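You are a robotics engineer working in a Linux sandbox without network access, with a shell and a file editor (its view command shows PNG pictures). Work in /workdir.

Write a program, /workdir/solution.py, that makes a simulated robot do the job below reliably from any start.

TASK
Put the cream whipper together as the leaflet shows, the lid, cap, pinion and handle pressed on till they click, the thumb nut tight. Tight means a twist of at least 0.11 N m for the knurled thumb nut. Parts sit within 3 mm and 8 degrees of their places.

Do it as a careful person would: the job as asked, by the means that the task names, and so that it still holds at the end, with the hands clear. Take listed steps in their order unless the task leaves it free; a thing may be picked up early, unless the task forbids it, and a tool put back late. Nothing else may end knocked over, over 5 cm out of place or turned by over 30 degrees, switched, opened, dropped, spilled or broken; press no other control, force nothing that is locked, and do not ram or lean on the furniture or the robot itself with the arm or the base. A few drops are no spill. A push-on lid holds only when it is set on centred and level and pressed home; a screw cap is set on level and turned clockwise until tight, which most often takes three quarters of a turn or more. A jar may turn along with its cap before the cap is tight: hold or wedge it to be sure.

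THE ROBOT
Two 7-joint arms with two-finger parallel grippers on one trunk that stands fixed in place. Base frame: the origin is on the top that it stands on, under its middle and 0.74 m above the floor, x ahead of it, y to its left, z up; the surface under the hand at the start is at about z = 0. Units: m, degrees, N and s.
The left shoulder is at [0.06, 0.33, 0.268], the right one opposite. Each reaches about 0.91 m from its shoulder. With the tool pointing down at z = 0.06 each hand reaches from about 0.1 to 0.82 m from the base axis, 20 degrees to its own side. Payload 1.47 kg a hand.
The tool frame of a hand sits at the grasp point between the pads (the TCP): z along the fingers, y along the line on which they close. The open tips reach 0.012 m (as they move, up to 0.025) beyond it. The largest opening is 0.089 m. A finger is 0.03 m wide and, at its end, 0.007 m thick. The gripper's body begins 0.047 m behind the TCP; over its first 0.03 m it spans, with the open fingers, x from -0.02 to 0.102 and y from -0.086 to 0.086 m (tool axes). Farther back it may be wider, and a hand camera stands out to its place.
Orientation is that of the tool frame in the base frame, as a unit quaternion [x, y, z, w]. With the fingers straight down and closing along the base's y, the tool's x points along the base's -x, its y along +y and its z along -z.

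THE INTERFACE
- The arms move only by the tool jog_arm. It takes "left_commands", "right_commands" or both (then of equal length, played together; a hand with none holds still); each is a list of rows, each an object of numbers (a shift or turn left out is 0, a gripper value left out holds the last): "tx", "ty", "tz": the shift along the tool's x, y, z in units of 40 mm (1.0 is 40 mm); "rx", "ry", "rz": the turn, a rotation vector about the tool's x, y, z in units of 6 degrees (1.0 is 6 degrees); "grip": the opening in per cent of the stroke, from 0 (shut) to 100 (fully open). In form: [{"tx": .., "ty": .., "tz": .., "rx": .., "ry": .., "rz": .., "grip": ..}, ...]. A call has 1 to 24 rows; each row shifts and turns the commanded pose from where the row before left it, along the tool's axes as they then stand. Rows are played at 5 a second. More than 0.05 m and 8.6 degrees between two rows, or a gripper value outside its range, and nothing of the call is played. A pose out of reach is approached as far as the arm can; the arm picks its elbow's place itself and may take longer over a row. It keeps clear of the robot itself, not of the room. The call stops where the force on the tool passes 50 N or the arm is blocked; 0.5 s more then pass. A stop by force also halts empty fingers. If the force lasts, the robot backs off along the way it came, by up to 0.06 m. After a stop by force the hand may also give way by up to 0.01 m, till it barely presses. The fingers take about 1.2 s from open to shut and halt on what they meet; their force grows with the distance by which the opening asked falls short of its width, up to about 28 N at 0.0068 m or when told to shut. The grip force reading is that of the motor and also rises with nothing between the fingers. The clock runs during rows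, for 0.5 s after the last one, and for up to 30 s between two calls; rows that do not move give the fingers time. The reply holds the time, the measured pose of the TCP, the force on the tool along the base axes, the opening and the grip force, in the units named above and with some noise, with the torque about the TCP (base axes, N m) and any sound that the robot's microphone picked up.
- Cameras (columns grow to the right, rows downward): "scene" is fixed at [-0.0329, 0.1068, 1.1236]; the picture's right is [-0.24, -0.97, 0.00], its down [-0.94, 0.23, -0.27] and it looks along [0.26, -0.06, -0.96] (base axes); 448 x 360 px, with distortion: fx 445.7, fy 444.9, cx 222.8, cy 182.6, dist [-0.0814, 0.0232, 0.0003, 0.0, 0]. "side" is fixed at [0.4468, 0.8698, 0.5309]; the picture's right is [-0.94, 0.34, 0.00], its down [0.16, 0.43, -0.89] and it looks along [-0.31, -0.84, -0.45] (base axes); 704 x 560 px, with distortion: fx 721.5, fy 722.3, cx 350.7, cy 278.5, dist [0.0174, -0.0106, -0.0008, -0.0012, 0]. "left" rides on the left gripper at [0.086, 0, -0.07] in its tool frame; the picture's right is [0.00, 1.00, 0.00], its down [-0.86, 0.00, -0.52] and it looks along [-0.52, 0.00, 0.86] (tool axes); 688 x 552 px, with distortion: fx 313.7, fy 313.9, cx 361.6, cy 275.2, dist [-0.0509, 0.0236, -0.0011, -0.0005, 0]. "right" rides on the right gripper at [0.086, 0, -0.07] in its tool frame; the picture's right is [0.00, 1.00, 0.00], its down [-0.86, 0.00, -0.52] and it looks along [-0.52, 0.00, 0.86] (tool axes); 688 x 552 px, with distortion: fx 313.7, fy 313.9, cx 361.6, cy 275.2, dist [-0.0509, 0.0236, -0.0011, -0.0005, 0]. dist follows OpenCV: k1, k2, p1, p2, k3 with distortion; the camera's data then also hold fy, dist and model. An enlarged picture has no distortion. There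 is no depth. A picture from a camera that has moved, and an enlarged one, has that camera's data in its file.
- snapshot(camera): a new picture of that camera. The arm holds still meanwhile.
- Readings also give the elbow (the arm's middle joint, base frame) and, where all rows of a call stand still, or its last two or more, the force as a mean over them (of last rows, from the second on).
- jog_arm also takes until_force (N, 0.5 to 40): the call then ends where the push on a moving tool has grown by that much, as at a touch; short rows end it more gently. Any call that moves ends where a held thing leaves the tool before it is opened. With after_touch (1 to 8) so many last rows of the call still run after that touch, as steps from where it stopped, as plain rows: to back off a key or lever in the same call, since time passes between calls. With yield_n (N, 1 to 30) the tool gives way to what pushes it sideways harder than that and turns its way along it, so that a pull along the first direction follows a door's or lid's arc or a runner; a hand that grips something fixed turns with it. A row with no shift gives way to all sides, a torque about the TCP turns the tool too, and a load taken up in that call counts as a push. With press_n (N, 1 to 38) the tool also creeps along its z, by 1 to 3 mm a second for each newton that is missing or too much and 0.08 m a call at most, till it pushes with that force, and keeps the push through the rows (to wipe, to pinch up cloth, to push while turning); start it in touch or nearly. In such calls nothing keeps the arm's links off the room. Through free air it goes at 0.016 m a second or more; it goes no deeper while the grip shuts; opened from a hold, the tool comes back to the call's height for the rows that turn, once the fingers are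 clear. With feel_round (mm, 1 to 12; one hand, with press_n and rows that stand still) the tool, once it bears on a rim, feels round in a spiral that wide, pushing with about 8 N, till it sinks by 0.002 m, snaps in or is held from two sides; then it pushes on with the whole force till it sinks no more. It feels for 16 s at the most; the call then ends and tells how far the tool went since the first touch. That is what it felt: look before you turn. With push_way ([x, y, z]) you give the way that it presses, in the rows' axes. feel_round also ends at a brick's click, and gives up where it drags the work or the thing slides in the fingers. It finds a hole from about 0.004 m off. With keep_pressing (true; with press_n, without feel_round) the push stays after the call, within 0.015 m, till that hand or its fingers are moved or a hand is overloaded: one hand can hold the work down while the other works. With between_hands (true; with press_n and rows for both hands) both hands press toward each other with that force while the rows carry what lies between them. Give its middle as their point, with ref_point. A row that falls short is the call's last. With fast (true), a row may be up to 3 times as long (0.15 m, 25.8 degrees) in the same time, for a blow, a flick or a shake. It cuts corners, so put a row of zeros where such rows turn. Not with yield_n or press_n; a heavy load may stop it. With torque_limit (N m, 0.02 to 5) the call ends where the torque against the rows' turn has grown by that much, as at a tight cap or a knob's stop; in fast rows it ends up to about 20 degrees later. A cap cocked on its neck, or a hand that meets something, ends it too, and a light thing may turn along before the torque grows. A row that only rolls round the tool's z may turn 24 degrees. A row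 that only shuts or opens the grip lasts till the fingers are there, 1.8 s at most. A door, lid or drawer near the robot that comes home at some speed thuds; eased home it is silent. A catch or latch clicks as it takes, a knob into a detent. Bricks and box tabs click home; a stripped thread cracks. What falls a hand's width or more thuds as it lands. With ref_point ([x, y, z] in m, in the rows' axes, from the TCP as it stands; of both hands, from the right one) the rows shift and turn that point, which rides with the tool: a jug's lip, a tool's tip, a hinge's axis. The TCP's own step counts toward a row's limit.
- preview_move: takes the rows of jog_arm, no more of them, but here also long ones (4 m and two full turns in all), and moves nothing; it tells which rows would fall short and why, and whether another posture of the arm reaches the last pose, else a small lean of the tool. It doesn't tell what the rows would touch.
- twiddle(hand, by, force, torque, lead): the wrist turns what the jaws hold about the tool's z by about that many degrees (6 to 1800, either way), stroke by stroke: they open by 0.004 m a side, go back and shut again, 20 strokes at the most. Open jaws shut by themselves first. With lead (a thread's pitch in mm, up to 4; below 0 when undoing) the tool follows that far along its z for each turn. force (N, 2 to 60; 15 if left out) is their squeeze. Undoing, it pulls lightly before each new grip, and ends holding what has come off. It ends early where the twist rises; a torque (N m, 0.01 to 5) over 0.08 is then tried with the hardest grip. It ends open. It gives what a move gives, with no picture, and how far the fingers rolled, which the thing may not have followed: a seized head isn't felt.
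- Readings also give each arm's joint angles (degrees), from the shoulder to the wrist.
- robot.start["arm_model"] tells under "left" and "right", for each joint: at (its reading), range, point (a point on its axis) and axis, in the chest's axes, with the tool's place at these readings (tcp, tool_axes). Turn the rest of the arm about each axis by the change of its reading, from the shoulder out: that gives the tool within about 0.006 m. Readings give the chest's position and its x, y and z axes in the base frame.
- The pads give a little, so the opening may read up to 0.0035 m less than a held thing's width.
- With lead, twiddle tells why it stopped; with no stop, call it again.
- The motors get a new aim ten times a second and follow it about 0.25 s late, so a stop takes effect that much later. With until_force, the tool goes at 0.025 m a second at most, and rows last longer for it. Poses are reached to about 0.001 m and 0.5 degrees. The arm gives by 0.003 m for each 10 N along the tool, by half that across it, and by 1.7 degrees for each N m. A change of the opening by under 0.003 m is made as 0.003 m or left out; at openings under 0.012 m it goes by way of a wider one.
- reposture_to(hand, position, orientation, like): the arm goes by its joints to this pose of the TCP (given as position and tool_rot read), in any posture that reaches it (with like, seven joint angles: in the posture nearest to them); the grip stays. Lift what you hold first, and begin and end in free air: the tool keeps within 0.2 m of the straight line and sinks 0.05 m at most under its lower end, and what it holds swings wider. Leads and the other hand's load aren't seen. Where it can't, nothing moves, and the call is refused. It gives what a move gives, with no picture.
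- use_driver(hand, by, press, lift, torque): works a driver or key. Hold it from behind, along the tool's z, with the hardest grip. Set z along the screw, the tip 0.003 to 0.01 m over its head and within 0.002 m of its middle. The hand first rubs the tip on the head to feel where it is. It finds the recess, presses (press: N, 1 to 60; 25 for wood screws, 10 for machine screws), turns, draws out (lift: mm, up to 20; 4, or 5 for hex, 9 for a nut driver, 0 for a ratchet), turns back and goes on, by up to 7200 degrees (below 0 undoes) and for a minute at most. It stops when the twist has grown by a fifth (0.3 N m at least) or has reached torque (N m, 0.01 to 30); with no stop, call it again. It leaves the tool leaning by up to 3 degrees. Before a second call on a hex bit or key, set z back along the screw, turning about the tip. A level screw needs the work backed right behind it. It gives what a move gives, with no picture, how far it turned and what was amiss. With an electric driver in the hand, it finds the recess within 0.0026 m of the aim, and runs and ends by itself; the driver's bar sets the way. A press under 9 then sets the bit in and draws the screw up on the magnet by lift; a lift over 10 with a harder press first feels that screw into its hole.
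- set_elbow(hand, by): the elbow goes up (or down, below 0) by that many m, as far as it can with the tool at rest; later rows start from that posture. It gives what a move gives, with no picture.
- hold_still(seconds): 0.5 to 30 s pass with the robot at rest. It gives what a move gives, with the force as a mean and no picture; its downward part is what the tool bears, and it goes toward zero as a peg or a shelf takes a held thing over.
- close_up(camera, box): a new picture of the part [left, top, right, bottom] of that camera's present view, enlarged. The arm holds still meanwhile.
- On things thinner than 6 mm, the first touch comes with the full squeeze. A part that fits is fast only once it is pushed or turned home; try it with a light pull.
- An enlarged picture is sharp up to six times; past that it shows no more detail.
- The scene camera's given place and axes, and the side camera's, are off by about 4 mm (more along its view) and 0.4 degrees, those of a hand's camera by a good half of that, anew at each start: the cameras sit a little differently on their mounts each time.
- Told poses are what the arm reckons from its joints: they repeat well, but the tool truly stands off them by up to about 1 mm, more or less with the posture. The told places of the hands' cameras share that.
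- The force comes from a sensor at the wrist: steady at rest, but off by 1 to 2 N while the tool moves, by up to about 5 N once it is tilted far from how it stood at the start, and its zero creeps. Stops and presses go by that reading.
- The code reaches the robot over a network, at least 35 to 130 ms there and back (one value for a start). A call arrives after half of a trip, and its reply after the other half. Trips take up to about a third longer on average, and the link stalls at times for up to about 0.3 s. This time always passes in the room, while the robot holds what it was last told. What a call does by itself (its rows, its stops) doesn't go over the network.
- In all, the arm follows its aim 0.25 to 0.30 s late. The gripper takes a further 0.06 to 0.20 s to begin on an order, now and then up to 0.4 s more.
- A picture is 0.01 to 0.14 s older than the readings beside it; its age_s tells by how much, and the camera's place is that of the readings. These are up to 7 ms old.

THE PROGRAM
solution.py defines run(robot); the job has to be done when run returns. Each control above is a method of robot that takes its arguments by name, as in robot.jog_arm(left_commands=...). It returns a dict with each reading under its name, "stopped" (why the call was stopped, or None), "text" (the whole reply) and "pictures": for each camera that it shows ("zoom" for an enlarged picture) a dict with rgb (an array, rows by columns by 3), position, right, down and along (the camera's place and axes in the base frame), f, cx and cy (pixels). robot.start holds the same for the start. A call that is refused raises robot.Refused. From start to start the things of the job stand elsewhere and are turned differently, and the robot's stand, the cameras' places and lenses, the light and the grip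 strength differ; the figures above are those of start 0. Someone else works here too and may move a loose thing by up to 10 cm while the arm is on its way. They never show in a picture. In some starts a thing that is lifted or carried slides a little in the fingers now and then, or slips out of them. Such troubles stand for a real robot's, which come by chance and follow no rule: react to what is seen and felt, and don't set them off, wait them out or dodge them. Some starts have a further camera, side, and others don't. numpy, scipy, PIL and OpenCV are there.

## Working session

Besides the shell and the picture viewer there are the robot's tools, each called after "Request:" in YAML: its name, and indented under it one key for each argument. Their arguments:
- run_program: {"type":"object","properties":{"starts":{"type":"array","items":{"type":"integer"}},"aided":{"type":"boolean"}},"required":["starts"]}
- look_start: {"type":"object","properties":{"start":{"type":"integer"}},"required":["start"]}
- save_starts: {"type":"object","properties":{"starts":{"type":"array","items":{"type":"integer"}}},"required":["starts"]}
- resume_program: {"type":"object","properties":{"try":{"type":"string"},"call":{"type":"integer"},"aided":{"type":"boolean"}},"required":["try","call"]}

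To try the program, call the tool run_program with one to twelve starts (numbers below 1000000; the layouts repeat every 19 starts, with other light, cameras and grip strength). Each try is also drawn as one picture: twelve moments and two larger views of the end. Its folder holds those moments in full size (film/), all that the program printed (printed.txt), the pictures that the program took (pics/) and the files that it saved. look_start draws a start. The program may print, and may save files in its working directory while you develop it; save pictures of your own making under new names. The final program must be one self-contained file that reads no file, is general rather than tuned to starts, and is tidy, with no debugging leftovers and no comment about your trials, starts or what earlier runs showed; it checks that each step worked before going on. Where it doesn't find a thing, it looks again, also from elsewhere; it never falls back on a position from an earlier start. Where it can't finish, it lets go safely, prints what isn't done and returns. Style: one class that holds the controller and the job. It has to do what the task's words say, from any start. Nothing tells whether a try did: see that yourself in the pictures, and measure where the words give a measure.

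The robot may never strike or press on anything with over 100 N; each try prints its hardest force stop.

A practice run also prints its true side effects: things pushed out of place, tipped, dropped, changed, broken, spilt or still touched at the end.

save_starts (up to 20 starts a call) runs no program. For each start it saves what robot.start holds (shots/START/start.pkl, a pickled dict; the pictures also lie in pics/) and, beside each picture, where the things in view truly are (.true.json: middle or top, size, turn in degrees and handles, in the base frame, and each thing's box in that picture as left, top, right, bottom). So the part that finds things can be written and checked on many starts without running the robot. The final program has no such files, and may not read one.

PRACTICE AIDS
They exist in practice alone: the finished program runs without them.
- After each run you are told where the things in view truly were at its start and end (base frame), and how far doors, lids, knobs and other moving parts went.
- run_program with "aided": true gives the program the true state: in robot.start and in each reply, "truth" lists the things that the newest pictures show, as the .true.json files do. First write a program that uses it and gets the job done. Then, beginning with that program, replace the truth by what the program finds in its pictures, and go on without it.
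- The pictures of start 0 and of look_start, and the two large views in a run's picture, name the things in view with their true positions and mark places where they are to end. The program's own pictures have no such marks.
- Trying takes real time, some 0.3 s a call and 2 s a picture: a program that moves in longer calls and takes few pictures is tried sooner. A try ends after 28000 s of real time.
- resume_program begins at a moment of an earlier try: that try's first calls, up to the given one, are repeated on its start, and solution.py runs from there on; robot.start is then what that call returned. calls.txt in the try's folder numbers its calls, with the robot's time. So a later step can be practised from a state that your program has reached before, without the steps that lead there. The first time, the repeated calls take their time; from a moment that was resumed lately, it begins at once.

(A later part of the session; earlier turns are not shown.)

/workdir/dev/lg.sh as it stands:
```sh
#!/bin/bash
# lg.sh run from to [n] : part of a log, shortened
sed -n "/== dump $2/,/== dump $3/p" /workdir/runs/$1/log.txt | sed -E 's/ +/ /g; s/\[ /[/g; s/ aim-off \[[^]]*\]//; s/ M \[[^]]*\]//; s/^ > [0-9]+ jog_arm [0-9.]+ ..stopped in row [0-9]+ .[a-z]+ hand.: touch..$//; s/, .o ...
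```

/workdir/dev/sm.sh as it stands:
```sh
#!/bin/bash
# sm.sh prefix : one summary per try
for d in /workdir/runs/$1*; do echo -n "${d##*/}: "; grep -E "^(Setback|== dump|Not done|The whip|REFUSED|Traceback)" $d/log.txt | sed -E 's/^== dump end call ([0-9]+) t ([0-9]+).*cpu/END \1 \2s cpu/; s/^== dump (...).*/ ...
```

Request:
run_program:
  starts: [54,39,44,45,46,51]
  aided: true

```text
start 54: the program ran to its end; ended at 1134 s after 586 calls; force stops 0; side effects: none; picture: runs/029_start54/film.png
truly, at the start (base frame, m): whipper jar middle [0.135, 0.048, 0.055], turned -18.0 degrees; wooden dasher middle [0.45, 0.205, 0.062], turned -40.0 degrees; rubber sealing ring middle [0.377, 0.48, 0.004], turned -129.0 degrees; black spacer middle [0.397, -0.046, 0.005], turned 88.0 degrees; crank wheel middle [0.118, -0.161, 0.012], turned 44.0 degrees; whipper lid middle [0.393, -0.201, 0.028], turned -155.0 degrees; strainer cap middle [0.299, -0.063, 0.009], turned -174.0 degrees; brass pinion middle [0.184, 0.157, 0.01], turned -87.0 degrees; knurled thumb nut middle [0.358, -0.344, 0.008], turned 11.0 degrees; crank handle middle [0.273, 0.045, 0.009], turned -17.0 degrees; whipper leaflet middle [0.687, 0.097, 0.133], turned -82.0 degrees
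truly, at the end (base frame, m): whipper jar middle [0.135, 0.048, 0.055], turned -27.0 degrees; wooden dasher middle [0.135, 0.048, 0.071], turned -49.0 degrees; rubber sealing ring middle [0.136, 0.048, 0.098], turned 123.0 degrees; black spacer middle [0.178, 0.065, 0.121], turned 59.0 degrees; crank wheel middle [0.178, 0.064, 0.137], turned 19.0 degrees; whipper lid middle [0.135, 0.048, 0.13], turned 21.0 degrees; strainer cap middle [0.137, 0.01, 0.125], turned 178.0 degrees; brass pinion middle [0.135, 0.048, 0.131], turned -111.0 degrees; knurled thumb nut middle [0.178, 0.065, 0.151], turned -148.0 degrees; crank handle middle [0.203, 0.073, 0.158], turned 61.0 degrees

start 39: the program ran to its end; ended at 1346 s after 770 calls; force stops 0; side effects: none; picture: runs/029_start39/film.png
truly, at the start (base frame, m): whipper jar middle [0.296, 0.096, 0.055], turned 125.0 degrees; wooden dasher middle [0.221, 0.271, 0.062], turned -87.0 degrees; rubber sealing ring middle [0.271, 0.428, 0.004], turned 175.0 degrees; black spacer middle [0.154, 0.082, 0.005], turned 160.0 degrees; crank wheel middle [0.123, -0.014, 0.012], turned -84.0 degrees; whipper lid middle [0.308, -0.087, 0.028], turned -165.0 degrees; strainer cap middle [0.458, -0.112, 0.009], turned -171.0 degrees; brass pinion middle [0.348, 0.24, 0.01], turned -156.0 degrees; knurled thumb nut middle [0.454, 0.009, 0.008], turned 91.0 degrees; crank handle middle [0.083, 0.101, 0.009], turned 124.0 degrees; whipper leaflet middle [0.608, 0.083, 0.133], turned -93.0 degrees
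truly, at the end (base frame, m): whipper jar middle [0.295, 0.093, 0.055], turned 122.0 degrees; wooden dasher middle [0.294, 0.093, 0.071], turned -92.0 degrees; rubber sealing ring middle [0.294, 0.092, 0.098], turned 69.0 degrees; black spacer middle [0.256, 0.118, 0.121], turned 177.0 degrees; crank wheel middle [0.256, 0.118, 0.137], turned 147.0 degrees; whipper lid middle [0.295, 0.093, 0.13], turned 147.0 degrees; strainer cap middle [0.324, 0.116, 0.125], turned 72.0 degrees; brass pinion middle [0.294, 0.093, 0.131], turned -158.0 degrees; knurled thumb nut middle [0.256, 0.118, 0.151], turned -124.0 degrees; crank handle middle [0.234, 0.132, 0.158], turned -18.0 degrees

start 44: the program ran to its end; ended at 1059 s after 585 calls; force stops 0; side effects: none; picture: runs/029_start44/film.png
truly, at the start (base frame, m): whipper jar middle [0.363, -0.069, 0.055], turned -165.0 degrees; wooden dasher middle [0.35, 0.146, 0.062], turned -98.0 degrees; rubber sealing ring middle [0.209, 0.47, 0.004], turned -44.0 degrees; black spacer middle [0.259, 0.196, 0.005], turned 165.0 degrees; crank wheel middle [0.223, -0.409, 0.012], turned 125.0 degrees; whipper lid middle [0.181, -0.011, 0.028], turned 162.0 degrees; strainer cap middle [0.222, -0.279, 0.009], turned -55.0 degrees; brass pinion middle [0.481, 0.351, 0.01], turned -159.0 degrees; knurled thumb nut middle [0.241, -0.164, 0.008], turned 168.0 degrees; crank handle middle [0.159, 0.114, 0.009], turned -168.0 degrees; whipper leaflet middle [0.58, -0.042, 0.133], turned -84.0 degrees
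truly, at the end (base frame, m): whipper jar middle [0.358, -0.071, 0.055], turned -170.0 degrees; wooden dasher middle [0.358, -0.071, 0.071], turned -14.0 degrees; rubber sealing ring middle [0.358, -0.071, 0.098], turned -87.0 degrees; black spacer middle [0.331, -0.034, 0.121], turned 101.0 degrees; crank wheel middle [0.331, -0.034, 0.137], turned 126.0 degrees; whipper lid middle [0.358, -0.071, 0.13], turned 126.0 degrees; strainer cap middle [0.394, -0.059, 0.125], turned 1.0 degrees; brass pinion middle [0.358, -0.071, 0.131], turned 150.0 degrees; knurled thumb nut middle [0.331, -0.034, 0.151], turned 171.0 degrees; crank handle middle [0.315, -0.012, 0.158], turned -9.0 degrees

start 45: the program ran to its end; ended at 971 s after 647 calls; force stops 0; side effects: none; picture: runs/029_start45/film.png
truly, at the start (base frame, m): whipper jar middle [0.237, 0.138, 0.055], turned 66.0 degrees; wooden dasher middle [0.415, 0.139, 0.062], turned 79.0 degrees; rubber sealing ring middle [0.439, 0.37, 0.004], turned -76.0 degrees; black spacer middle [0.458, 0.008, 0.005], turned -3.0 degrees; crank wheel middle [0.3, -0.333, 0.012], turned -108.0 degrees; whipper lid middle [0.287, -0.096, 0.028], turned 93.0 degrees; strainer cap middle [0.398, -0.116, 0.009], turned 158.0 degrees; brass pinion middle [0.257, 0.298, 0.01], turned -14.0 degrees; knurled thumb nut middle [0.228, -0.218, 0.008], turned -37.0 degrees; crank handle middle [0.378, 0.516, 0.009], turned 16.0 degrees; whipper leaflet middle [0.672, 0.252, 0.133], turned -100.0 degrees
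truly, at the end (base frame, m): whipper jar middle [0.237, 0.138, 0.055], turned 67.0 degrees; wooden dasher middle [0.237, 0.138, 0.071], turned -49.0 degrees; rubber sealing ring middle [0.237, 0.138, 0.098], turned -133.0 degrees; crank wheel middle [0.254, 0.095, 0.137], turned -71.0 degrees; whipper lid middle [0.237, 0.138, 0.13], turned -69.0 degrees; strainer cap middle [0.199, 0.136, 0.125], turned -17.0 degrees; brass pinion middle [0.237, 0.138, 0.131], turned -22.0 degrees; knurled thumb nut middle [0.401, -0.041, 0.008], turned -105.0 degrees; crank handle middle [0.378, 0.516, 0.009], turned 16.0 degrees

start 46: the program ran to its end; ended at 983 s after 535 calls; force stops 0; side effects: none; picture: runs/029_start46/film.png
truly, at the start (base frame, m): whipper jar middle [0.284, -0.005, 0.055], turned -44.0 degrees; wooden dasher middle [0.398, 0.198, 0.062], turned -161.0 degrees; rubber sealing ring middle [0.45, 0.383, 0.004], turned -99.0 degrees; black spacer middle [0.493, -0.295, 0.005], turned -62.0 degrees; crank wheel middle [0.367, -0.367, 0.012], turned 160.0 degrees; whipper lid middle [0.333, -0.195, 0.028], turned -14.0 degrees; strainer cap middle [0.485, -0.028, 0.009], turned 151.0 degrees; brass pinion middle [0.225, 0.259, 0.01], turned 97.0 degrees; knurled thumb nut middle [0.208, -0.186, 0.008], turned 2.0 degrees; crank handle middle [0.247, 0.155, 0.009], turned 133.0 degrees; whipper leaflet middle [0.66, 0.184, 0.133], turned -93.0 degrees; cream pancheon middle [0.682, -0.41, 0.04], turned -90.0 degrees
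truly, at the end (base frame, m): whipper jar middle [0.286, -0.007, 0.055], turned -48.0 degrees; wooden dasher middle [0.286, -0.007, 0.071], turned -43.0 degrees; rubber sealing ring middle [0.286, -0.007, 0.098], turned 158.0 degrees; black spacer middle [0.268, -0.049, 0.121], turned 43.0 degrees; crank wheel middle [0.268, -0.048, 0.137], turned -112.0 degrees; whipper lid middle [0.286, -0.007, 0.13], turned -114.0 degrees; strainer cap middle [0.258, 0.019, 0.125], turned 66.0 degrees; brass pinion middle [0.286, -0.007, 0.131], turned 144.0 degrees; knurled thumb nut middle [0.268, -0.049, 0.151], turned 52.0 degrees; crank handle middle [0.258, -0.073, 0.158], turned 91.0 degrees

start 51: the program ran to its end; ended at 858 s after 465 calls; force stops 0; side effects: none; picture: runs/029_start51/film.png
truly, at the start (base frame, m): whipper jar middle [0.184, -0.095, 0.055], turned 29.0 degrees; wooden dasher middle [0.424, 0.165, 0.062], turned 171.0 degrees; rubber sealing ring middle [0.344, 0.402, 0.004], turned 111.0 degrees; black spacer middle [0.421, 0.018, 0.005], turned 18.0 degrees; crank wheel middle [0.256, -0.454, 0.012], turned -152.0 degrees; whipper lid middle [0.394, -0.263, 0.028], turned 10.0 degrees; strainer cap middle [0.39, -0.156, 0.009], turned 37.0 degrees; brass pinion middle [0.312, 0.094, 0.01], turned 141.0 degrees; knurled thumb nut middle [0.39, -0.365, 0.008], turned -112.0 degrees; crank handle middle [0.236, 0.115, 0.009], turned 33.0 degrees; cream pancheon middle [0.682, -0.56, 0.04], turned -90.0 degrees; whipper leaflet middle [0.668, -0.079, 0.133], turned -73.0 degrees
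truly, at the end (base frame, m): whipper jar middle [0.185, -0.094, 0.055], turned 24.0 degrees; wooden dasher middle [0.185, -0.094, 0.071], turned -45.0 degrees; rubber sealing ring middle [0.185, -0.095, 0.098], turned 7.0 degrees; black spacer middle [0.222, -0.12, 0.121], turned 63.0 degrees; crank wheel middle [0.222, -0.12, 0.137], turned -33.0 degrees; whipper lid middle [0.185, -0.094, 0.13], turned -34.0 degrees; strainer cap middle [0.155, -0.117, 0.125], turned 53.0 degrees; brass pinion middle [0.185, -0.094, 0.131], turned 70.0 degrees; knurled thumb nut middle [0.223, -0.12, 0.151], turned -94.0 degrees; crank handle middle [0.245, -0.135, 0.158], turned -28.0 degrees
```

```bash
cd /workdir; dev/sm.sh 029 900; dev/lg.sh 029_start45 nut end 70 200
```

```text
029_start39: das !fingers missed the dasher. rin lid cap pin !pinion has slipped out of the fingers. spa whe !wheel has slipped out of the fingers. nut !jar is not where it was. han 5x!handle is not where it was. !left hand does not get to a place for the handle. !handle needs another grasp. The whipper is put together. END 770 1346s cpu 239 
029_start44: das rin lid cap !cap does not go on. pin REF spa whe nut !nut is not where it was. han !handle is not where it was. !left hand does not get the handle to its place. The whipper is put together. END 585 1058s cpu 164 
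029_start45: das rin lid cap pin spa !spacer does not go on. whe nut !nut has slipped out of the fingers. !nut needs another grasp. !nut is not where it was. !left hand does not get to a place for the nut. !nut lies badly. !nut has slipped out of the fingers. 4x!left hand does not get to a place for the nut. !nut is not where it was. !nut needs another grasp. Not done: nut, handle. END 647 970s cpu 156 
029_start46: das rin lid cap pin !pinion is not where it was. spa whe !wheel has slipped out of the fingers. !wheel is not where it was. nut han The whipper is put together. END 535 983s cpu 151 
029_start51: das rin lid cap pin spa whe nut han The whipper is put together. END 465 858s cpu 131 
029_start54: das rin lid cap pin 2xSetback: there is no room to take the pinion. !pinion is not where it was. spa whe nut !fingers missed the nut. han !handle is not where it was. !right hand does not get the handle to its place. The whipper is put together. END 586 1134s cpu 258 
== dump nut call 379 t 564.0 cpu 93
k119_measure_nut s80 at [228.19 -216.94 -0.33] lean 0.0 yaw 90.0 ERR [0.18 1.05 -0.83] tilt 0
 gripped nut off [-0.25 0.07 -0.47] tilt 0 l t 590.6 F [0.0, 0.1, 0.4] w 0.0241
k120_load_nut s92 at [229. -217.96 36.48] lean 0.4 yaw 90.1 own [-2.4 -0.19 36.94] change [-2.15 -0.19 3.72] rot [-0.03 0.34 -0. ] ERR [-0.03 -0.02 -1.02] tilt 0
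 carry 0 False [0.07 0.07 0.07 0.07 0.07 0.07 0.07 0.13 0.15 0.19 0.21 0.21 0.21]
 SLIP 398 jog_arm 595.8 at [235.4 -132.9 73.5] snap
Setback: the nut has slipped out of the fingers.
 TRUTH nut [229. -218. 45.] -> [193. -133. 8.] tilt 180 call 399
 still there handle -1
spot nut [0.19 -0.13 0. ] 0.94 ['handle', 'nut']
k121_identify_nut s93 at [194.06 -133.04 -2.25] lean 0.0 yaw 90.0
 -> nut 0.93
k122_measure_nut s68 at [192.42 -133.17 14.79] lean 180.0 yaw -90.0 ERR [-0.58 -0.17 -0.71] tilt 180
Setback: the nut needs another grasp.
k123_measure_nut s69 at [193.03 -132.94 14.89] lean 180.0 yaw -90.0 ERR [0.03 0.07 -0.61] tilt 180
 gripped nut off [-0.38 0.12 -0.06] tilt 55 l t 632.4 F [0.1, -0.8, 0.2] w 0.0245
k124_load_nut s66 at [217.21 -137.5 42.13] lean 179.9 yaw -90.3 own [-4.69 -0.17 18.41] change [-0.04 -0.17 0.79] rot [-0.4 0.15 -0. ] ERR [0.2 0.51 -1.37] tilt 180
 carry 0 True [0.07 0.07 0.07 0.07 0.07 0.07 0.07 0.07 0.07 0.07 0.07 0.07 0.07 0.07 0.07 0.07 0.07 0.07 0.07 0.07]
k125_load_nut s72 at [407.95 -34.76 53.58] lean 95.5 yaw -165.0 own [-4.79 -0.18 18.8 ] change [-0.1 -0.01 0.39] rot [-0.07 -1.55 0. ] ERR [-0.3 -0.06 -1.15] tilt 96
 laid nut short 0.0013 lean 97 tilt 27 l t 649.0 F [0.5, -0.1, -0.7] w 0.0245
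k126_measure_nut s36 at [409.62 -42.39 12.41] lean 90.0 yaw 79.2 ERR [-1.7 -2.77 -0.59] tilt 90
Setback: the nut is not where it was.
 still there handle -1
spot nut [0.41 -0.04 0. ] 0.9 ['handle', 'nut']
k127_identify_nut s36 at [405.38 -37.31 -0.45] lean 0.0 yaw 90.0
k128_identify_nut s48 at [396.53 -46.2 11.7 ] lean 90.0 yaw 133.4
k129_identify_nut s35 at [405.04 -39.81 14.87] lean 180.0 yaw -90.0
k130_identify_handle s22 at [431.77 -64.97 7.43] lean 86.0 yaw -138.3
k131_identify_handle s57 at [403.36 -41.21 0.08] lean 0.0 yaw 90.0
 -> None 0
spot bowl [0.63 0.62 0. ] 0.29 ['bowl']
k132_identify_bowl s29 at [605.59 653.74 0.08] lean 0.0 yaw 90.0
 -> None 0
spot nut [0.41 -0.04 0. ] 0.95 ['handle', 'nut']
k133_identify_nut s35 at [404.99 -41.14 0.27] lean 0.0 yaw 90.0
k134_identify_nut s67 at [410.98 -33.47 11.95] lean 90.0 yaw 133.6
k135_identify_nut s34 at [404.62 -47.01 14.74] lean 180.0 yaw -90.0
k136_identify_handle s37 at [421.98 -74.15 7.69] lean 86.0 yaw -151.6
k137_identify_handle s21 at [407.94 -32.76 -0.02] lean 0.0 yaw 90.0
 -> nut 0.59
spot nut [0.57 0.6 0. ] 0.57 ['nut']
k138_identify_nut s22 at [572.31 596.41 -0.08] lean 0.0 yaw 90.0
k139_identify_nut s31 at [575.32 602.43 12.41] lean 90.0 yaw -3.3
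k140_identify_nut s20 at [574.2 598.72 14.75] lean 180.0 yaw -90.0
 -> None 0
k141_measure_nut s77 at [409.05 -34.21 12.14] lean 90.0 yaw 133.5 ERR [-0.35 -1.41 -0.86] tilt 90
 gripped nut off [0.38 0.11 -0.94] tilt 10 l t 701.8 F [0.5, 0.3, 0.4] w 0.0241
k142_load_nut s84 at [406.25 -37.73 50.29] lean 90.4 yaw 167.1 own [-23.8 -0.1 27.77] change [-1.28 -0.1 1.8 ] rot [-0.26 -0.58 0. ] ERR [-0.14 -0.94 -1.77] tilt 90
Setback: the left hand does not get to a place for the nut.
 carry 0 False [0.08 0.08 0.08 0.08 0.08 0.08 0.08 0.08 0.08]
k143_load_nut s85 at [397.16 -34.99 51.99] lean 89.6 yaw 15.4 own [-24.03 -0.07 28.09] change [-0.24 0.03 0.32] rot [-0.29 0.33 0. ] ERR [0.47 -0.3 -1.96] tilt 89
 laid nut short 0.0000 lean 90 tilt 10 l t 716.0 F [0.1, 0.3, 1.3] w 0.0241
 TRUTH nut [402. -40. 12.] -> [399. -44. 12.] tilt 90 call 476
k144_measure_nut s75 at [392.17 -42.12 12.24] lean 90.0 yaw -131.6 ERR [0.66 -2.23 0.23] tilt 90
 gripped nut off [-0.1 -0. -0.45] tilt 10 l t 735.0 F [0.7, 0.0, 0.1] w 0.0241
k145_load_nut s24 at [386.22 -34.98 38.02] lean 82.0 yaw 44.0 own [-35.02 -4.95 42.37] change [-12.03 -4.95 15.9 ] rot [-0.6 8.05 -0.07] ERR [-48.34 52.96 27.06] tilt 39
Setback: the nut lies badly in the fingers.
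 SLIP 491 jog_arm 739.3 at [411.6 -66. 74. ] snap
Setback: the nut has slipped out of the fingers.
 TRUTH nut [440. -93. 12.] -> [457. -110. 13.] tilt 90 call 492
 still there handle -1
spot nut [0.46 -0.11 0. ] 1.0 ['handle', 'nut']
k146_identify_nut s35 at [461.33 -110.58 -0.55] lean 0.0 yaw 90.0
k147_identify_nut s64 at [453.08 -105.58 11.41] lean 90.0 yaw 47.1
k148_identify_nut s37 at [465.34 -108.51 15. ] lean 180.0 yaw -90.0
k149_identify_handle s34 at [486.04 -84.09 7.79] lean 86.0 yaw -44.7
k150_identify_handle s39 at [455.49 -106.44 -0.7 ] lean 0.0 yaw 90.0
 -> nut 0.57
k151_measure_nut s75 at [452.78 -106.98 11.98] lean 90.0 yaw -129.2 ERR [1.46 -1.89 -1.02] tilt 90
 gripped nut off [0.1 -0.28 -0.22] tilt 10 l t 764.8 F [0.3, 0.0, 0.5] w 0.0241
```

```bash
cd /workdir && dev/lg.sh 029_start39 handle end 200 190 | grep -v identify | head -75
```

```text
== dump handle call 451 t 821.8 cpu 154
k162_measure_handle s91 at [95.95 123.78 6.65] lean 86.0 yaw -32.0 ERR [-0.51 1.2 -0.58] tilt 86
 gripped handle off [0.8 -0.14 0.53] tilt 10 l t 865.6 F [0.5, 0.0, 0.3] w 0.02
k163_load_handle s80 at [98.55 129.05 45.77] lean 85.1 yaw -45.3 own [43.81 1.26 16.19] change [1.17 1.26 0.39] rot [1.07 -0.7 0.03] ERR [-0.89 0.5 -1.04] tilt 85
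k164_load_handle s84 at [216.72 -95.06 47.22] lean 85.9 yaw -25.2 own [43.68 1.32 16.46] change [-0.13 0.06 0.26] rot [0.77 0.16 0. ] ERR [-0.42 0.5 -0.94] tilt 86
 laid handle short 0.0000 lean 86 tilt 9 l t 877.8 F [0.4, 0.2, 1.4] w 0.02
k165_measure_handle s19 at [225.24 -142.34 7.59] lean 86.0 yaw -128.6 ERR [-14.64 -5.47 0.37] tilt 86
Setback: the handle is not where it was.
spot handle [0.22 -0.13 0. ] 0.77 ['handle']
 -> handle 0.92
k167_measure_handle s95 at [218.06 -95.97 6.96] lean 86.0 yaw 0.7 ERR [-1.64 -0.4 -0.24] tilt 86
 gripped handle off [-0.32 -0.06 0.42] tilt 0 l t 940.7 F [0.1, 0.0, 0.6] w 0.02
k168_load_handle s88 at [216.81 -93.98 45.65] lean 86.7 yaw 10.9 own [-43.32 0.73 23.8 ] change [-0.07 0.73 1.39] rot [0.73 -0.62 -0. ] ERR [-0.88 1.56 -1.87] tilt 86
 carry 0 False [0.07 0.07]
k169_load_handle s89 at [217.34 -92.8 47.61] lean 86.1 yaw 20.5 own [-43.5 0.73 23.9 ] change [-0.18 -0. 0.1 ] rot [0.66 -0.12 -0. ] ERR [-1.59 1.76 -2.66] tilt 85
 laid handle short 0.0000 lean 86 tilt 1 l t 947.5 F [0.3, -0.1, 0.2] w 0.02
k170_measure_handle s18 at [223.64 -140.86 7.6 ] lean 86.0 yaw -126.5 ERR [-15.81 -5.73 0.38] tilt 86
Setback: the handle is not where it was.
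spot handle [0.22 -0.13 0. ] 0.74 ['handle']
 -> handle 0.93
 POSTURE 546 left [-11. 1. 34. 109. -1. 72. -12.] [26. 1. -3. 109. -0. 72. -12.]
k172_measure_handle s95 at [217.2 -94.55 6.66] lean 86.0 yaw -0.2 ERR [-1.91 0.02 -0.54] tilt 86
 gripped handle off [0.06 0.08 -0.38] tilt 0 l t 1010.4 F [0.3, 0.0, 0.6] w 0.02
k173_load_handle s76 at [216.25 -93.61 45.8 ] lean 85.7 yaw 13.7 own [-42.55 0.52 23.89] change [0.32 0.52 2.28] rot [1.32 0.38 0.01] ERR [-1.82 0.97 -1.28] tilt 86
 carry 0 False [0.07 0.07]
k174_load_handle s71 at [217.82 -92.58 47.58] lean 86.8 yaw 31.2 own [-43.29 0.48 24.31] change [-0.74 -0.05 0.42] rot [0.65 -0.58 -0. ] ERR [-1.27 1.96 -1.97] tilt 86
 laid handle short 0.0000 lean 86 tilt 1 l t 1018.5 F [-0.1, 0.2, 0.5] w 0.0196
k175_measure_handle s20 at [247.1 -108.88 7.54] lean 86.0 yaw -48.3 ERR [8.09 -4.79 0.32] tilt 86
Setback: the handle is not where it was.
spot handle [0.22 -0.13 0. ] 0.75 ['handle']
 -> handle 0.93
k177_measure_handle s95 at [220.85 -95.32 6.57] lean 86.0 yaw -5.8 ERR [-1.73 0.38 -0.63] tilt 86
 gripped handle off [-0.07 0.21 -0.19] tilt 0 l t 1081.4 F [0.3, 0.1, 0.6] w 0.02
k178_load_handle s67 at [219.45 -94.68 45.63] lean 85.4 yaw 2.6 own [-41.88 0.55 23.07] change [1.12 0.55 1.27] rot [0.62 0.77 -0. ] ERR [-1.04 0.03 -1.34] tilt 86
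 carry 0 False [0.07 0.07]
k179_load_handle s76 at [217.45 -92.15 47.79] lean 86.6 yaw 33.2 own [-42.47 0.55 23.49] change [-0.58 -0.01 0.42] rot [1.83 -0.41 0. ] ERR [-1.71 1.39 -1.67] tilt 86
 laid handle short 0.0000 lean 86 tilt 2 l t 1090.0 F [0.0, 0.0, 0.3] w 0.02
k180_measure_handle s17 at [222.52 -94.92 7.52] lean 86.0 yaw -48.3 ERR [-18.47 8.16 0.3 ] tilt 86
Setback: the handle is not where it was.
spot handle [0.22 -0.13 0. ] 0.75 ['handle']
 -> handle 0.48
k183_measure_handle s95 at [219.95 -94.33 6.72] lean 86.0 yaw 0.5 ERR [-1.84 0.23 -0.48] tilt 86
 gripped handle off [0.14 0.39 0.06] tilt 0 l t 1152.7 F [0.4, -0.1, 0.3] w 0.02
k184_load_handle s60 at [219.25 -94.1 46.33] lean 85.0 yaw 4.4 own [-42.12 0.34 22.72] change [0.66 0.34 0.67] rot [0.45 1.11 -0. ] ERR [-1.56 -0.5 -0.44] tilt 86
 carry 0 False [0.07 0.07]
k185_load_handle s63 at [217.47 -90.94 46.98] lean 88.0 yaw 40.7 own [-44.1 0.54 23.82] change [-1.98 0.2 1.1 ] rot [1.28 -1.95 0. ] ERR [-1.59 1.58 -2.15] tilt 87
 laid handle short 0.0000 lean 86 tilt 2 l t 1161.9 F [0.2, 0.1, 0.4] w 0.02
k186_measure_handle s24 at [247.57 -109.98 7.57] lean 86.0 yaw -50.1 ERR [10.06 -5.3 0.35] tilt 86
Setback: the handle is not where it was.
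spot handle [0.22 -0.13 0. ] 0.75 ['handle']
 -> handle 0.93
 POSTURE 678 left [-16. 1. 39. 109. -1. 72. -13.] [24. 1. -1. 108. -0. 72. -13.]
k188_measure_handle s95 at [217.48 -95.29 6.68] lean 86.0 yaw -1.6 ERR [-1.24 0.28 -0.52] tilt 86
 gripped handle off [-0.21 0.13 0.3 ] tilt 0 l t 1222.4 F [0.4, 0.3, 0.7] w 0.02
k189_load_handle s72 at [215.25 -118.23 30.96] lean 43.7 yaw -2.1 own [-18.8 1.17 38.63] change [24.34 1.17 16.34] rot [-0.47 42.41 -0.48] ERR [-1.86 -14.86 0.39] tilt 86
Setback: the left hand does not get to a place for the handle.
 carry 0 False [0.08 0.08 0.08 0.08 0.08 0.08 0.08 0.08 0.08 0.08]
k190_load_handle s67 at [319.63 -140.18 38.02] lean 0.7 yaw -90.5 own [-19.18 1.29 39.56] change [-0.38 0.11 0.93] rot [-0.23 0.75 0. ] ERR [-12.08 0.75 9.51] tilt 39
 laid handle short 0.0000 lean 0 tilt 43 l t 1237.9 F [-0.2, 0.2, 0.1] w 0.02
 TRUTH handle [332. -141. 24.] -> [321. -143. 9.] tilt 86 call 697
k191_measure_handle s92 at [345.1 -142.87 6.9 ] lean 86.0 yaw -90.1 ERR [-1.34 0.19 -0.33] tilt 86
Setback: the handle needs another grasp.
k192_measure_handle s94 at [343.67 -142.5 6.6 ] lean 86.0 yaw -90.1 ERR [-2.77 0.57 -0.6 ] tilt 86
 gripped handle off [-0.04 -0.17 -0.43] tilt 20 l t 1268.6 F [0.4, -0.2, 0.4] w 0.02
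k193_load_handle s78 at [334.19 -141.27 44.3 ] lean 85.7 yaw -91.7 own [-40.42 1.06 40.04] change [-0.97 1.06 1.37] rot [-0.1 0.29 0. ] ERR [-1.24 0.81 -0.8 ] tilt 86
 carry 0 False [0.08 0.08 0.1 0.1 0.1 0.1 0.1 0.1 0.1 ]
k194_load_handle s85 at [219.57 -121.02 38.18] lean 0.1 yaw -90.1 own [-41.1 1.02 40.58] change [-0.69 -0.04 0.54] rot [-0.04 -0.26 0. ] ERR [-1.49 0.99 -1.32] tilt 0
 laid handle short 0.0000 lean 0 tilt 66 l t 1278.9 F [-0.7, 0.8, -0.2] w 0.02
k195_measure_handle s96 at [221.59 -121.06 -1.06] lean 0.0 yaw -90.1 ERR [-1.39 -0.07 -1.56] tilt 0
 gripped handle off [-0.64 0.19 -0.24] tilt 0 l t 1298.9 F [0.2, 0.1, 0.5] w 0.02
k196_load_handle s92 at [220.33 -121.08 38.44] lean 0.5 yaw -90.1 own [1.66 1.16 56.29] change [2.3 1.16 1.13] rot [-0.38 0.63 -0. ] ERR [-1.77 0.11 -2.06] tilt 0
 carry 0 False [0.09 0.09 0.09 0.09 0.11 0.12 0.15 0.2 0.21 0.23 0.23 0.23]
k197_load_handle s92 at [230.74 133.02 199.84] lean 0.2 yaw -112.1 own [1.63 1.16 56.34] change [-0.03 -0. 0.05] rot [0.04 0.04 -0. ] ERR [-1.28 -0.08 -1.66] tilt 0
k198_whipper_lid s74 at [293.61 92.96 102.06] lean 0.0 yaw 146.8 ERR [-1.38 -0.02 -0.54] tilt 0
k199_crank_wheel s50 at [255.11 118.14 125.36] lean 0.0 yaw 147.2 ERR [-0.89 0.14 -0.14] tilt 0
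```

```bash
cd /workdir && . dev/env && cat dev/ov.py dev/t_load.py; python3 dev/ov.py /tmp/o.png 3 .55 runs/029_start39/k17[38]_load_handle.png runs/029_start39/k18[459]_load_handle.png runs/029_start39/k190_load_handle.png
```

```text
# ov.py out cols scale files... : overlays of the noted fits
from off import *
out,cols,sc=sys.argv[1],int(sys.argv[2]),float(sys.argv[3]); ims=[]
for f in sys.argv[4:]:
    p=load(f); th=[(n,np.array(T)) for n,T in p.get('things',[])]; ot=[(n,np.array(T)) for n,T in p.get('others',[])]
    tag='/'.join(f.split('/')[-2:])[:-4]+(' %.2f'%p['share'] if 'share' in p else '')
    if th: im=overlay(p,th,ot,1,text=tag)
    else:
        im=cv2.rotate(p['rgb'][...,::-1].copy(),cv2.ROTATE_180); cv2.putText(im,tag,(3,14),0,.45,(0,255,255),1)
    ims.append(cv2.resize(im,None,fx=sc,fy=sc,interpolation=cv2.INTER_AREA))
cv2.imwrite(out,vis.mont(ims,cols))
# capture range of measure_load on saved pictures
from off import *
import time,re,collections
from multiprocessing import Pool
w=state('024_start39/state_dasher')
def shrink(p,T,name):
    d=w.project(p,w.middle(name,T))[1]; k=w.DETAIL/(p['f']/d)
    if k<.95:
        p=dict(p,rgb=cv2.resize(p['rgb'],None,fx=k,fy=k,interpolation=cv2.INTER_AREA),f=p['f']*k,cx=(p['cx']+.5)*k-.5,cy=(p['cy']+.5)*k-.5)
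        if 'fy' in p: p['fy']*=k
    return p
def one(f):
    p=load(f); name,T=p['things'][0]; T=np.array(T); p=shrink(p,T,name)
    w.parts={n:np.array(P) for n,P in p['others']}; own=np.linalg.inv(p['tool'])@T
    w.close_up=lambda *a:p; w.tool=lambda h:p['tool']; sh=[]; w.note=lambda tag,pic,th,s,c=0: sh.append(s)
    w.held=('left',name,own); w.measure_load(); ref=w.held[2]; out=[]
    rng=np.random.default_rng(abs(hash(f[-20:]))%1000 if 0 else len(f)+int(re.search(r'k(\d+)',f)[1]))
    for big in (0,1):
        d=rng.uniform(-1,1,3)*([.0015,.002,.0015] if not big else [.011,.0005,.011]); a=rng.uniform(-1,1)*(2,14)[big]
        M=w.pose(d+[0,0,.018],0,a)@w.pose([0,0,-.018])
        w.held=('left',name,M@ref); t0=time.time(); ok=w.measure_load(); P=w.held[2]
        out.append((ok,np.linalg.norm(P[:3,3]-ref[:3,3])*1e3,np.degrees(np.arccos(min(1,P[:3,2]@ref[:3,2]))),sh[-1],time.time()-t0))
    return name,f,p['share'],sh[0],np.linalg.norm(ref[:3,3]-own[:3,3])*1e3,out
fs=[]
for d in sorted(glob.glob(sys.argv[1])):
    per=collections.Counter()
    for f in sorted(glob.glob(d+'/k*_load_*.png')):
        n=f.split('_')[-1][:-4]; per[n]+=1
        if per[n]<=(5 if n=='pinion' else 2) and json.load(open(f[:-3]+'json'))['share']>.4 and (len(sys.argv)<3 or n in sys.argv[2]): fs.append(f)
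cv2.setNumThreads(1)
R=Pool(2).map(one,fs,1)
for n in w.STEPS:
    r=[x for x in R if x[0]==n]
    if not r: continue
    print(n,len(r),'share',np.sort([x[3] for x in r])[[0,len(r)//4,len(r)//2,-1]],'small err',np.sort([x[5][0][1] for x in r])[[len(r)//2,-1]],'big err',np.sort([x[5][1][1] for x in r])[[len(r)//2,-1]],'t',np.mean([x[5][1][4] for x in r]).round(1))
    for x in r:
        for o in x[5]:
            if o[1]>1.2 or not o[0]: print('    ',x[1][9:26],'ref %.2f moved %.1f'%(x[3],x[4]),np.array(o[:4]))
```

View /tmp/o.png

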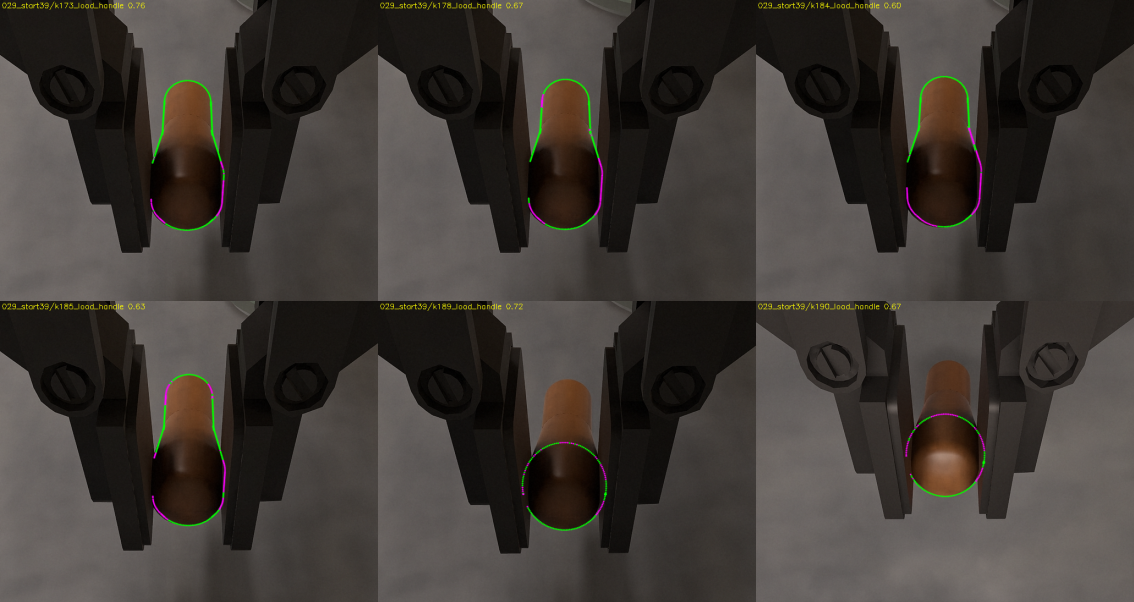

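```bash
cd /workdir && ctx(){ grep -n "Setback: the $2" runs/$1/log.txt | head -1 | cut -d: -f1 | { read n; echo "--- $1"; sed -n "$((n-$3)),$((n+$4))p" runs/$1/log.txt | sed -E 's/ +/ /g; s/\[ /[/g; s/ aim-off \[[^]]*\]//' | grep -v identify | cut -c1-210; }; }; ctx 029_start39 "fingers missed" 5 6;  ctx 029_start39 "jar is not" 4 8; ctx 029_start44 "cap does not" 16 14; ctx 029_start45 "spacer does" 16 14
```

```text
--- 029_start39
 TRUTH dasher [221. 271. 62.] -> [202. 254. 62.] tilt 0 call 99
 TRUTH dasher [202. 254. 62.] -> [188. 241. 62.] tilt 0 call 100
k056_measure_dasher s88 at [200.87 253.85 -0.24] lean 0.1 yaw 92.5 ERR [12.99 12.76 -0.74] tilt 0
 TRUTH dasher [188. 241. 62.] -> [168. 223. 62.] tilt 0 call 101
 gripped dasher off [0.24 0.33 -0.23] tilt 5 l t 147.4 F [0.1, 0.4, 0.4] M [-0.06, 0.0, 0.01] w 0.0
Setback: the fingers missed the dasher.
 still there lid 0.82
 still there handle 0.72
 still there ring 0.64
 still there spacer 0.78
 still there pinion 0.56
 still there cap 0.55
--- 029_start39
 twiddled [-1.23 -0.39 34.55] r t 774.7 F [-1.0, 0.1, -0.1] M [-0.01, -0.15, 0.0] w 0.0376
 > 438 twiddle 810.4 ['fingers rolled: 335.0', 'strokes: 4', 'stopped: the twist at the wrist rose to the torque asked for']
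 twiddled [-1.23 -0.39 33.15] r t 810.4 F [-0.8, 0.5, -0.1] M [-0.06, -0.12, -0.01] w 0.0376
k154_whipper_lid s38 at [295.3 93.73 102.25] lean 0.0 yaw 148.6 ERR [0.31 0.75 -0.35] tilt 0
Setback: the jar is not where it was.
k155_whipper_lid s66 at [293.88 92.27 102.33] lean 0.0 yaw 146.6 ERR [-1.11 -0.71 -0.27] tilt 0
k156_crank_wheel s45 at [255.47 117.59 125.63] lean 0.0 yaw 147.8 ERR [-0.53 -0.41 0.13] tilt 0
k157_whipper_lid s67 at [293.73 92.03 102.26] lean 0.0 yaw 146.6 ERR [-1.26 -0.96 -0.34] tilt 0
k158_crank_wheel s41 at [255.34 117.36 125.56] lean 0.0 yaw 147.1 ERR [-0.66 -0.64 0.06] tilt 0
k159_whipper_lid s68 at [293.7 92.04 102.26] lean 0.0 yaw 146.6 ERR [-1.29 -0.94 -0.34] tilt 0
k160_crank_wheel s40 at [255.29 117.36 125.56] lean 0.0 yaw 147.1 ERR [-0.71 -0.64 0.06] tilt 0
k161_seated_nut s76 at [255.31 117.13 144.84] lean 0.2 yaw -133.4 ERR [-0.67 -0.88 1.34] tilt 0
 seated off [0.01 -0.24 2.08] yaw 80.00020556023571
--- 029_start44
 seated off [0.24 -0. 0.24] yaw 40.46201173063637
== dump cap call 197 t 273.3 cpu 58
 POSTURE 200 left [-3. -2. -29. 106. -1. 79. -21.] [-36. -1. 4. 106. -0. 79. -22.]
k078_measure_cap s66 at [221.26 -278.02 0.09] lean 0.0 yaw 90.0 ERR [-0.74 0.98 -0.41] tilt 0
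 gripped cap off [-0.06 -0.14 -0.1 ] tilt 20 r t 303.2 F [-1.1, 0.7, 0.8] M [-0.07, -0.19, 0.04] w 0.0264
k079_load_cap s76 at [227.52 -270.2 38.5 ] lean 0.3 yaw 89.9 own [-9.32 0.66 29.3 ] change [1.11 0.66 0.52] rot [0.09 0.39 0. ] ERR [-0.45 -0.16 -0. ] tilt 0
 carry 0 False [0.07 0.07 0.07 0.1 0.13 0.16 0.19 0.2 0.2 0.2 0.2 0.2 ]
k080_load_cap s74 at [400.16 -52.99 175.03] lean 0.3 yaw 130.1 own [-9.27 0.67 29.26] change [0.04 0.01 -0.04] rot [0. -0.06 0. ] ERR [-0.88 -0.01 0.53] tilt 0
k081_whipper_lid s79 at [362.26 -68.4 102.51] lean 0.0 yaw 130.3 ERR [-0.74 0.59 -0.09] tilt 0
k082_load_cap s73 at [398.8 -52.15 140.47] lean 0.3 yaw 130.0 own [-9.21 0.68 29.24] change [0.07 0.01 -0.02] rot [-0.07 0.17 -0. ] ERR [-0.23 0.86 -0.03] tilt 0
k083_pin_lid s84 at [362.46 -68.09 102.48] lean 0.0 yaw 130.3 ERR [-0.55 0.9 -0.12] tilt 0
 pin moved [0.2 0.31 -0.03]
 lined up cap miss [0.24 0.92 13.28] tilt 19 r t 316.2 F [-0.9, 0.5, 0.2] M [-0.04, -0.13, 0.03] w 0.0264
 > 221 jog_arm 317.7 ['stopped in row 4 (right hand): touch']
 touch cap miss [0.24 0.82 9.58] tilt 19 r t 317.7 F [-1.0, 0.6, 0.8] M [-0.04, -0.11, 0.02] w 0.0264
 pushed cap miss [0.72 1.02 9.58] tilt 19 r t 320.3 F [-1.5, 0.4, 6.0] M [-0.12, -0.1, 0.02] w 0.0264
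Setback: the cap does not go on.
 carry 0 False [0.21 0.21 0.21]
k084_load_cap s77 at [396.66 -52.99 175.44] lean 0.2 yaw 150.3 own [-9.26 0.68 29.26] change [-0.05 -0. 0.02] rot [0.05 -0.1 0. ] ERR [-0.36 1.02 -0.06] tilt 0
k085_whipper_lid s79 at [362.31 -68.26 102.4 ] lean 0.0 yaw 130.1 ERR [-0.7 0.73 -0.2 ] tilt 0
k086_load_cap s78 at [397.87 -53.59 138.98] lean 0.3 yaw 149.8 own [-9.2 0.67 29.24] change [0.05 -0.01 -0.02] rot [0.01 0.09 0. ] ERR [-0.15 0.44 0.48] tilt 0
k087_pin_lid s60 at [362.42 -68.2 102.44] lean 0.0 yaw 130.1 ERR [-0.58 0.79 -0.16] tilt 0
 pin moved [0.12 0.06 0.04]
 lined up cap miss [-0.62 -0.45 12.33] tilt 20 r t 329.3 F [-0.6, 0.4, 0.2] M [-0.04, -0.09, 0.01] w 0.0264
 > 233 jog_arm 330.8 ['stopped in row 4 (right hand): touch']
 touch cap miss [-0.12 -0.55 8.43] tilt 20 r t 330.8 F [-0.9, -0.3, 0.4] M [-0.03, -0.1, 0.02] w 0.0264
 pushed cap miss [-0.76 -1.56 4.12] tilt 20 r t 333.4 F [1.8, 1.4, 0.5] M [-0.01, -0.16, 0.01] w 0.0264
 pushed cap miss [-0.2 -1.05 1.93] tilt 20 r t 336.0 F [-0.6, 0.1, 6.6] M [-0.03, -0.09, 0.0] w 0.0264
 > 245 jog_arm 351.4 ['stopped in row 7 (right hand): touch']
 pressed 8 left 1.7 side [0.41 0.11] r t 353.4 F [-1.0, -1.4, 7.7] M [-0.1, -0.06, -0.02] w 0.0
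 pressed 14 left 1.6 side [0.41 -0.09] r t 355.4 F [-1.2, -0.5, 13.5] M [-0.08, -0.01, -0.01] w 0.0
--- 029_start45
k098_seated_pinion s66 at [238.03 138.05 116.87] lean 0.2 yaw -108.7 ERR [1.08 0.03 -0.13] tilt 0
 seated off [0.4 -0.18 -0.18] yaw -39.99999735135222
== dump spacer call 308 t 462.5 cpu 82
k099_measure_spacer s93 at [458.93 8.53 -0.09] lean 0.0 yaw 90.0 ERR [0.93 0.53 -0.59] tilt 0
 gripped spacer off [-0.29 -0.08 -0.39] tilt 0 r t 488.5 F [-0.9, 0.0, 0.2] M [0.0, -0.13, -0.01] w 0.0187
k100_load_spacer s88 at [458.51 8.95 39.83] lean 0.1 yaw 89.8 own [-0.67 0.53 27.04] change [-0.38 0.53 0.06] rot [-0.24 -0.27 0. ] ERR [0.51 -0.05 -0.67] tilt 0
 carry 0 False [0.07 0.07 0.07 0.07 0.07 0.1 0.13 0.16 0.2 0.2 0.2 ]
k101_load_spacer s85 at [254.58 96.42 204.61] lean 0.2 yaw 131.3 own [-0.65 0.54 27.01] change [0.02 0.01 -0.03] rot [-0.07 0. 0. ] ERR [0.57 0.42 0.11] tilt 0
k102_whipper_lid s81 at [237.1 138.67 102.4 ] lean 0.0 yaw -68.8 ERR [0.11 0.66 -0.2 ] tilt 0
k103_load_spacer s88 at [253.66 97.3 167.79] lean 0.2 yaw 131.3 own [-0.68 0.55 27.04] change [-0.03 0.01 0.03] rot [-0.02 0. 0. ] ERR [0.65 0.3 -0.71] tilt 0
k104_pin_lid s59 at [237.22 138.64 102.29] lean 0.0 yaw -68.8 ERR [0.24 0.63 -0.31] tilt 0
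 pin moved [0.13 -0.03 -0.11]
 lined up spacer miss [0.02 -0.13 42.1 ] tilt 0 r t 500.8 F [-0.6, 0.6, 0.0] M [-0.09, -0.07, -0.01] w 0.0187
 > 334 jog_arm 503.0 ['stopped in row 8 (right hand): touch']
 touch spacer miss [0.32 0.07 26.5 ] tilt 0 r t 503.0 F [-0.2, 0.1, 0.7] M [-0.04, -0.01, -0.01] w 0.0187
 pushed spacer miss [0.47 -0.42 26.1 ] tilt 0 r t 505.6 F [-0.4, -2.2, 7.1] M [-0.12, -0.04, -0.01] w 0.0187
Setback: the spacer does not go on.
 carry 0 False [0.22 0.22]
k105_load_spacer s86 at [254.16 96.17 204.83] lean 0.5 yaw 131.3 own [-0.68 0.55 26.98] change [-0. -0. -0.06] rot [-0.06 -0.41 -0. ] ERR [1.17 0.2 -0.67] tilt 0
k106_whipper_lid s81 at [237.46 138.55 102.36] lean 0.0 yaw -68.8 ERR [0.48 0.54 -0.24] tilt 0
k107_load_spacer s87 at [254.32 96.43 168.79] lean 0.5 yaw 131.2 own [-0.7 0.56 27. ] change [-0.02 0.01 0.02] rot [-0.04 -0.01 -0. ] ERR [0.34 0.47 -0.71] tilt 0
k108_pin_lid s59 at [237.5 138.58 102.37] lean 0.0 yaw -68.8 ERR [0.52 0.57 -0.23] tilt 0
 pin moved [0.04 0.03 0.01]
 lined up spacer miss [-0.04 -0.22 42.36] tilt 0 r t 513.5 F [0.0, -0.1, 0.2] M [0.01, 0.0, -0.01] w 0.0187
 > 346 jog_arm 515.9 ['stopped in row 9 (right hand): touch']
 touch spacer miss [0.07 -0.37 25.96] tilt 0 r t 515.9 F [-0.7, -0.4, 0.3] M [-0.01, -0.05, -0.02] w 0.0187
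 pushed spacer miss [-0.34 -1.32 21.86] tilt 0 r t 518.6 F [0.0, 1.3, -0.1] M [0.02, -0.05, -0.01] w 0.0187
 pushed spacer miss [-0.59 -1.3 0.16] tilt 0 r t 521.2 F [-0.9, -2.1, 6.7] M [-0.03, 0.0, -0.01] w 0.0187
k109_whipper_lid s77 at [237.31 138.46 102.37] lean 0.0 yaw -69.0 ERR [0.32 0.45 -0.23] tilt 0
k110_seated_spacer s88 at [253.66 95.22 116.01] lean 0.2 yaw 131.0 ERR [0.68 0.22 -0.49] tilt 0
 seated off [-0.17 -0.29 0.16] yaw -159.99978396519947
```

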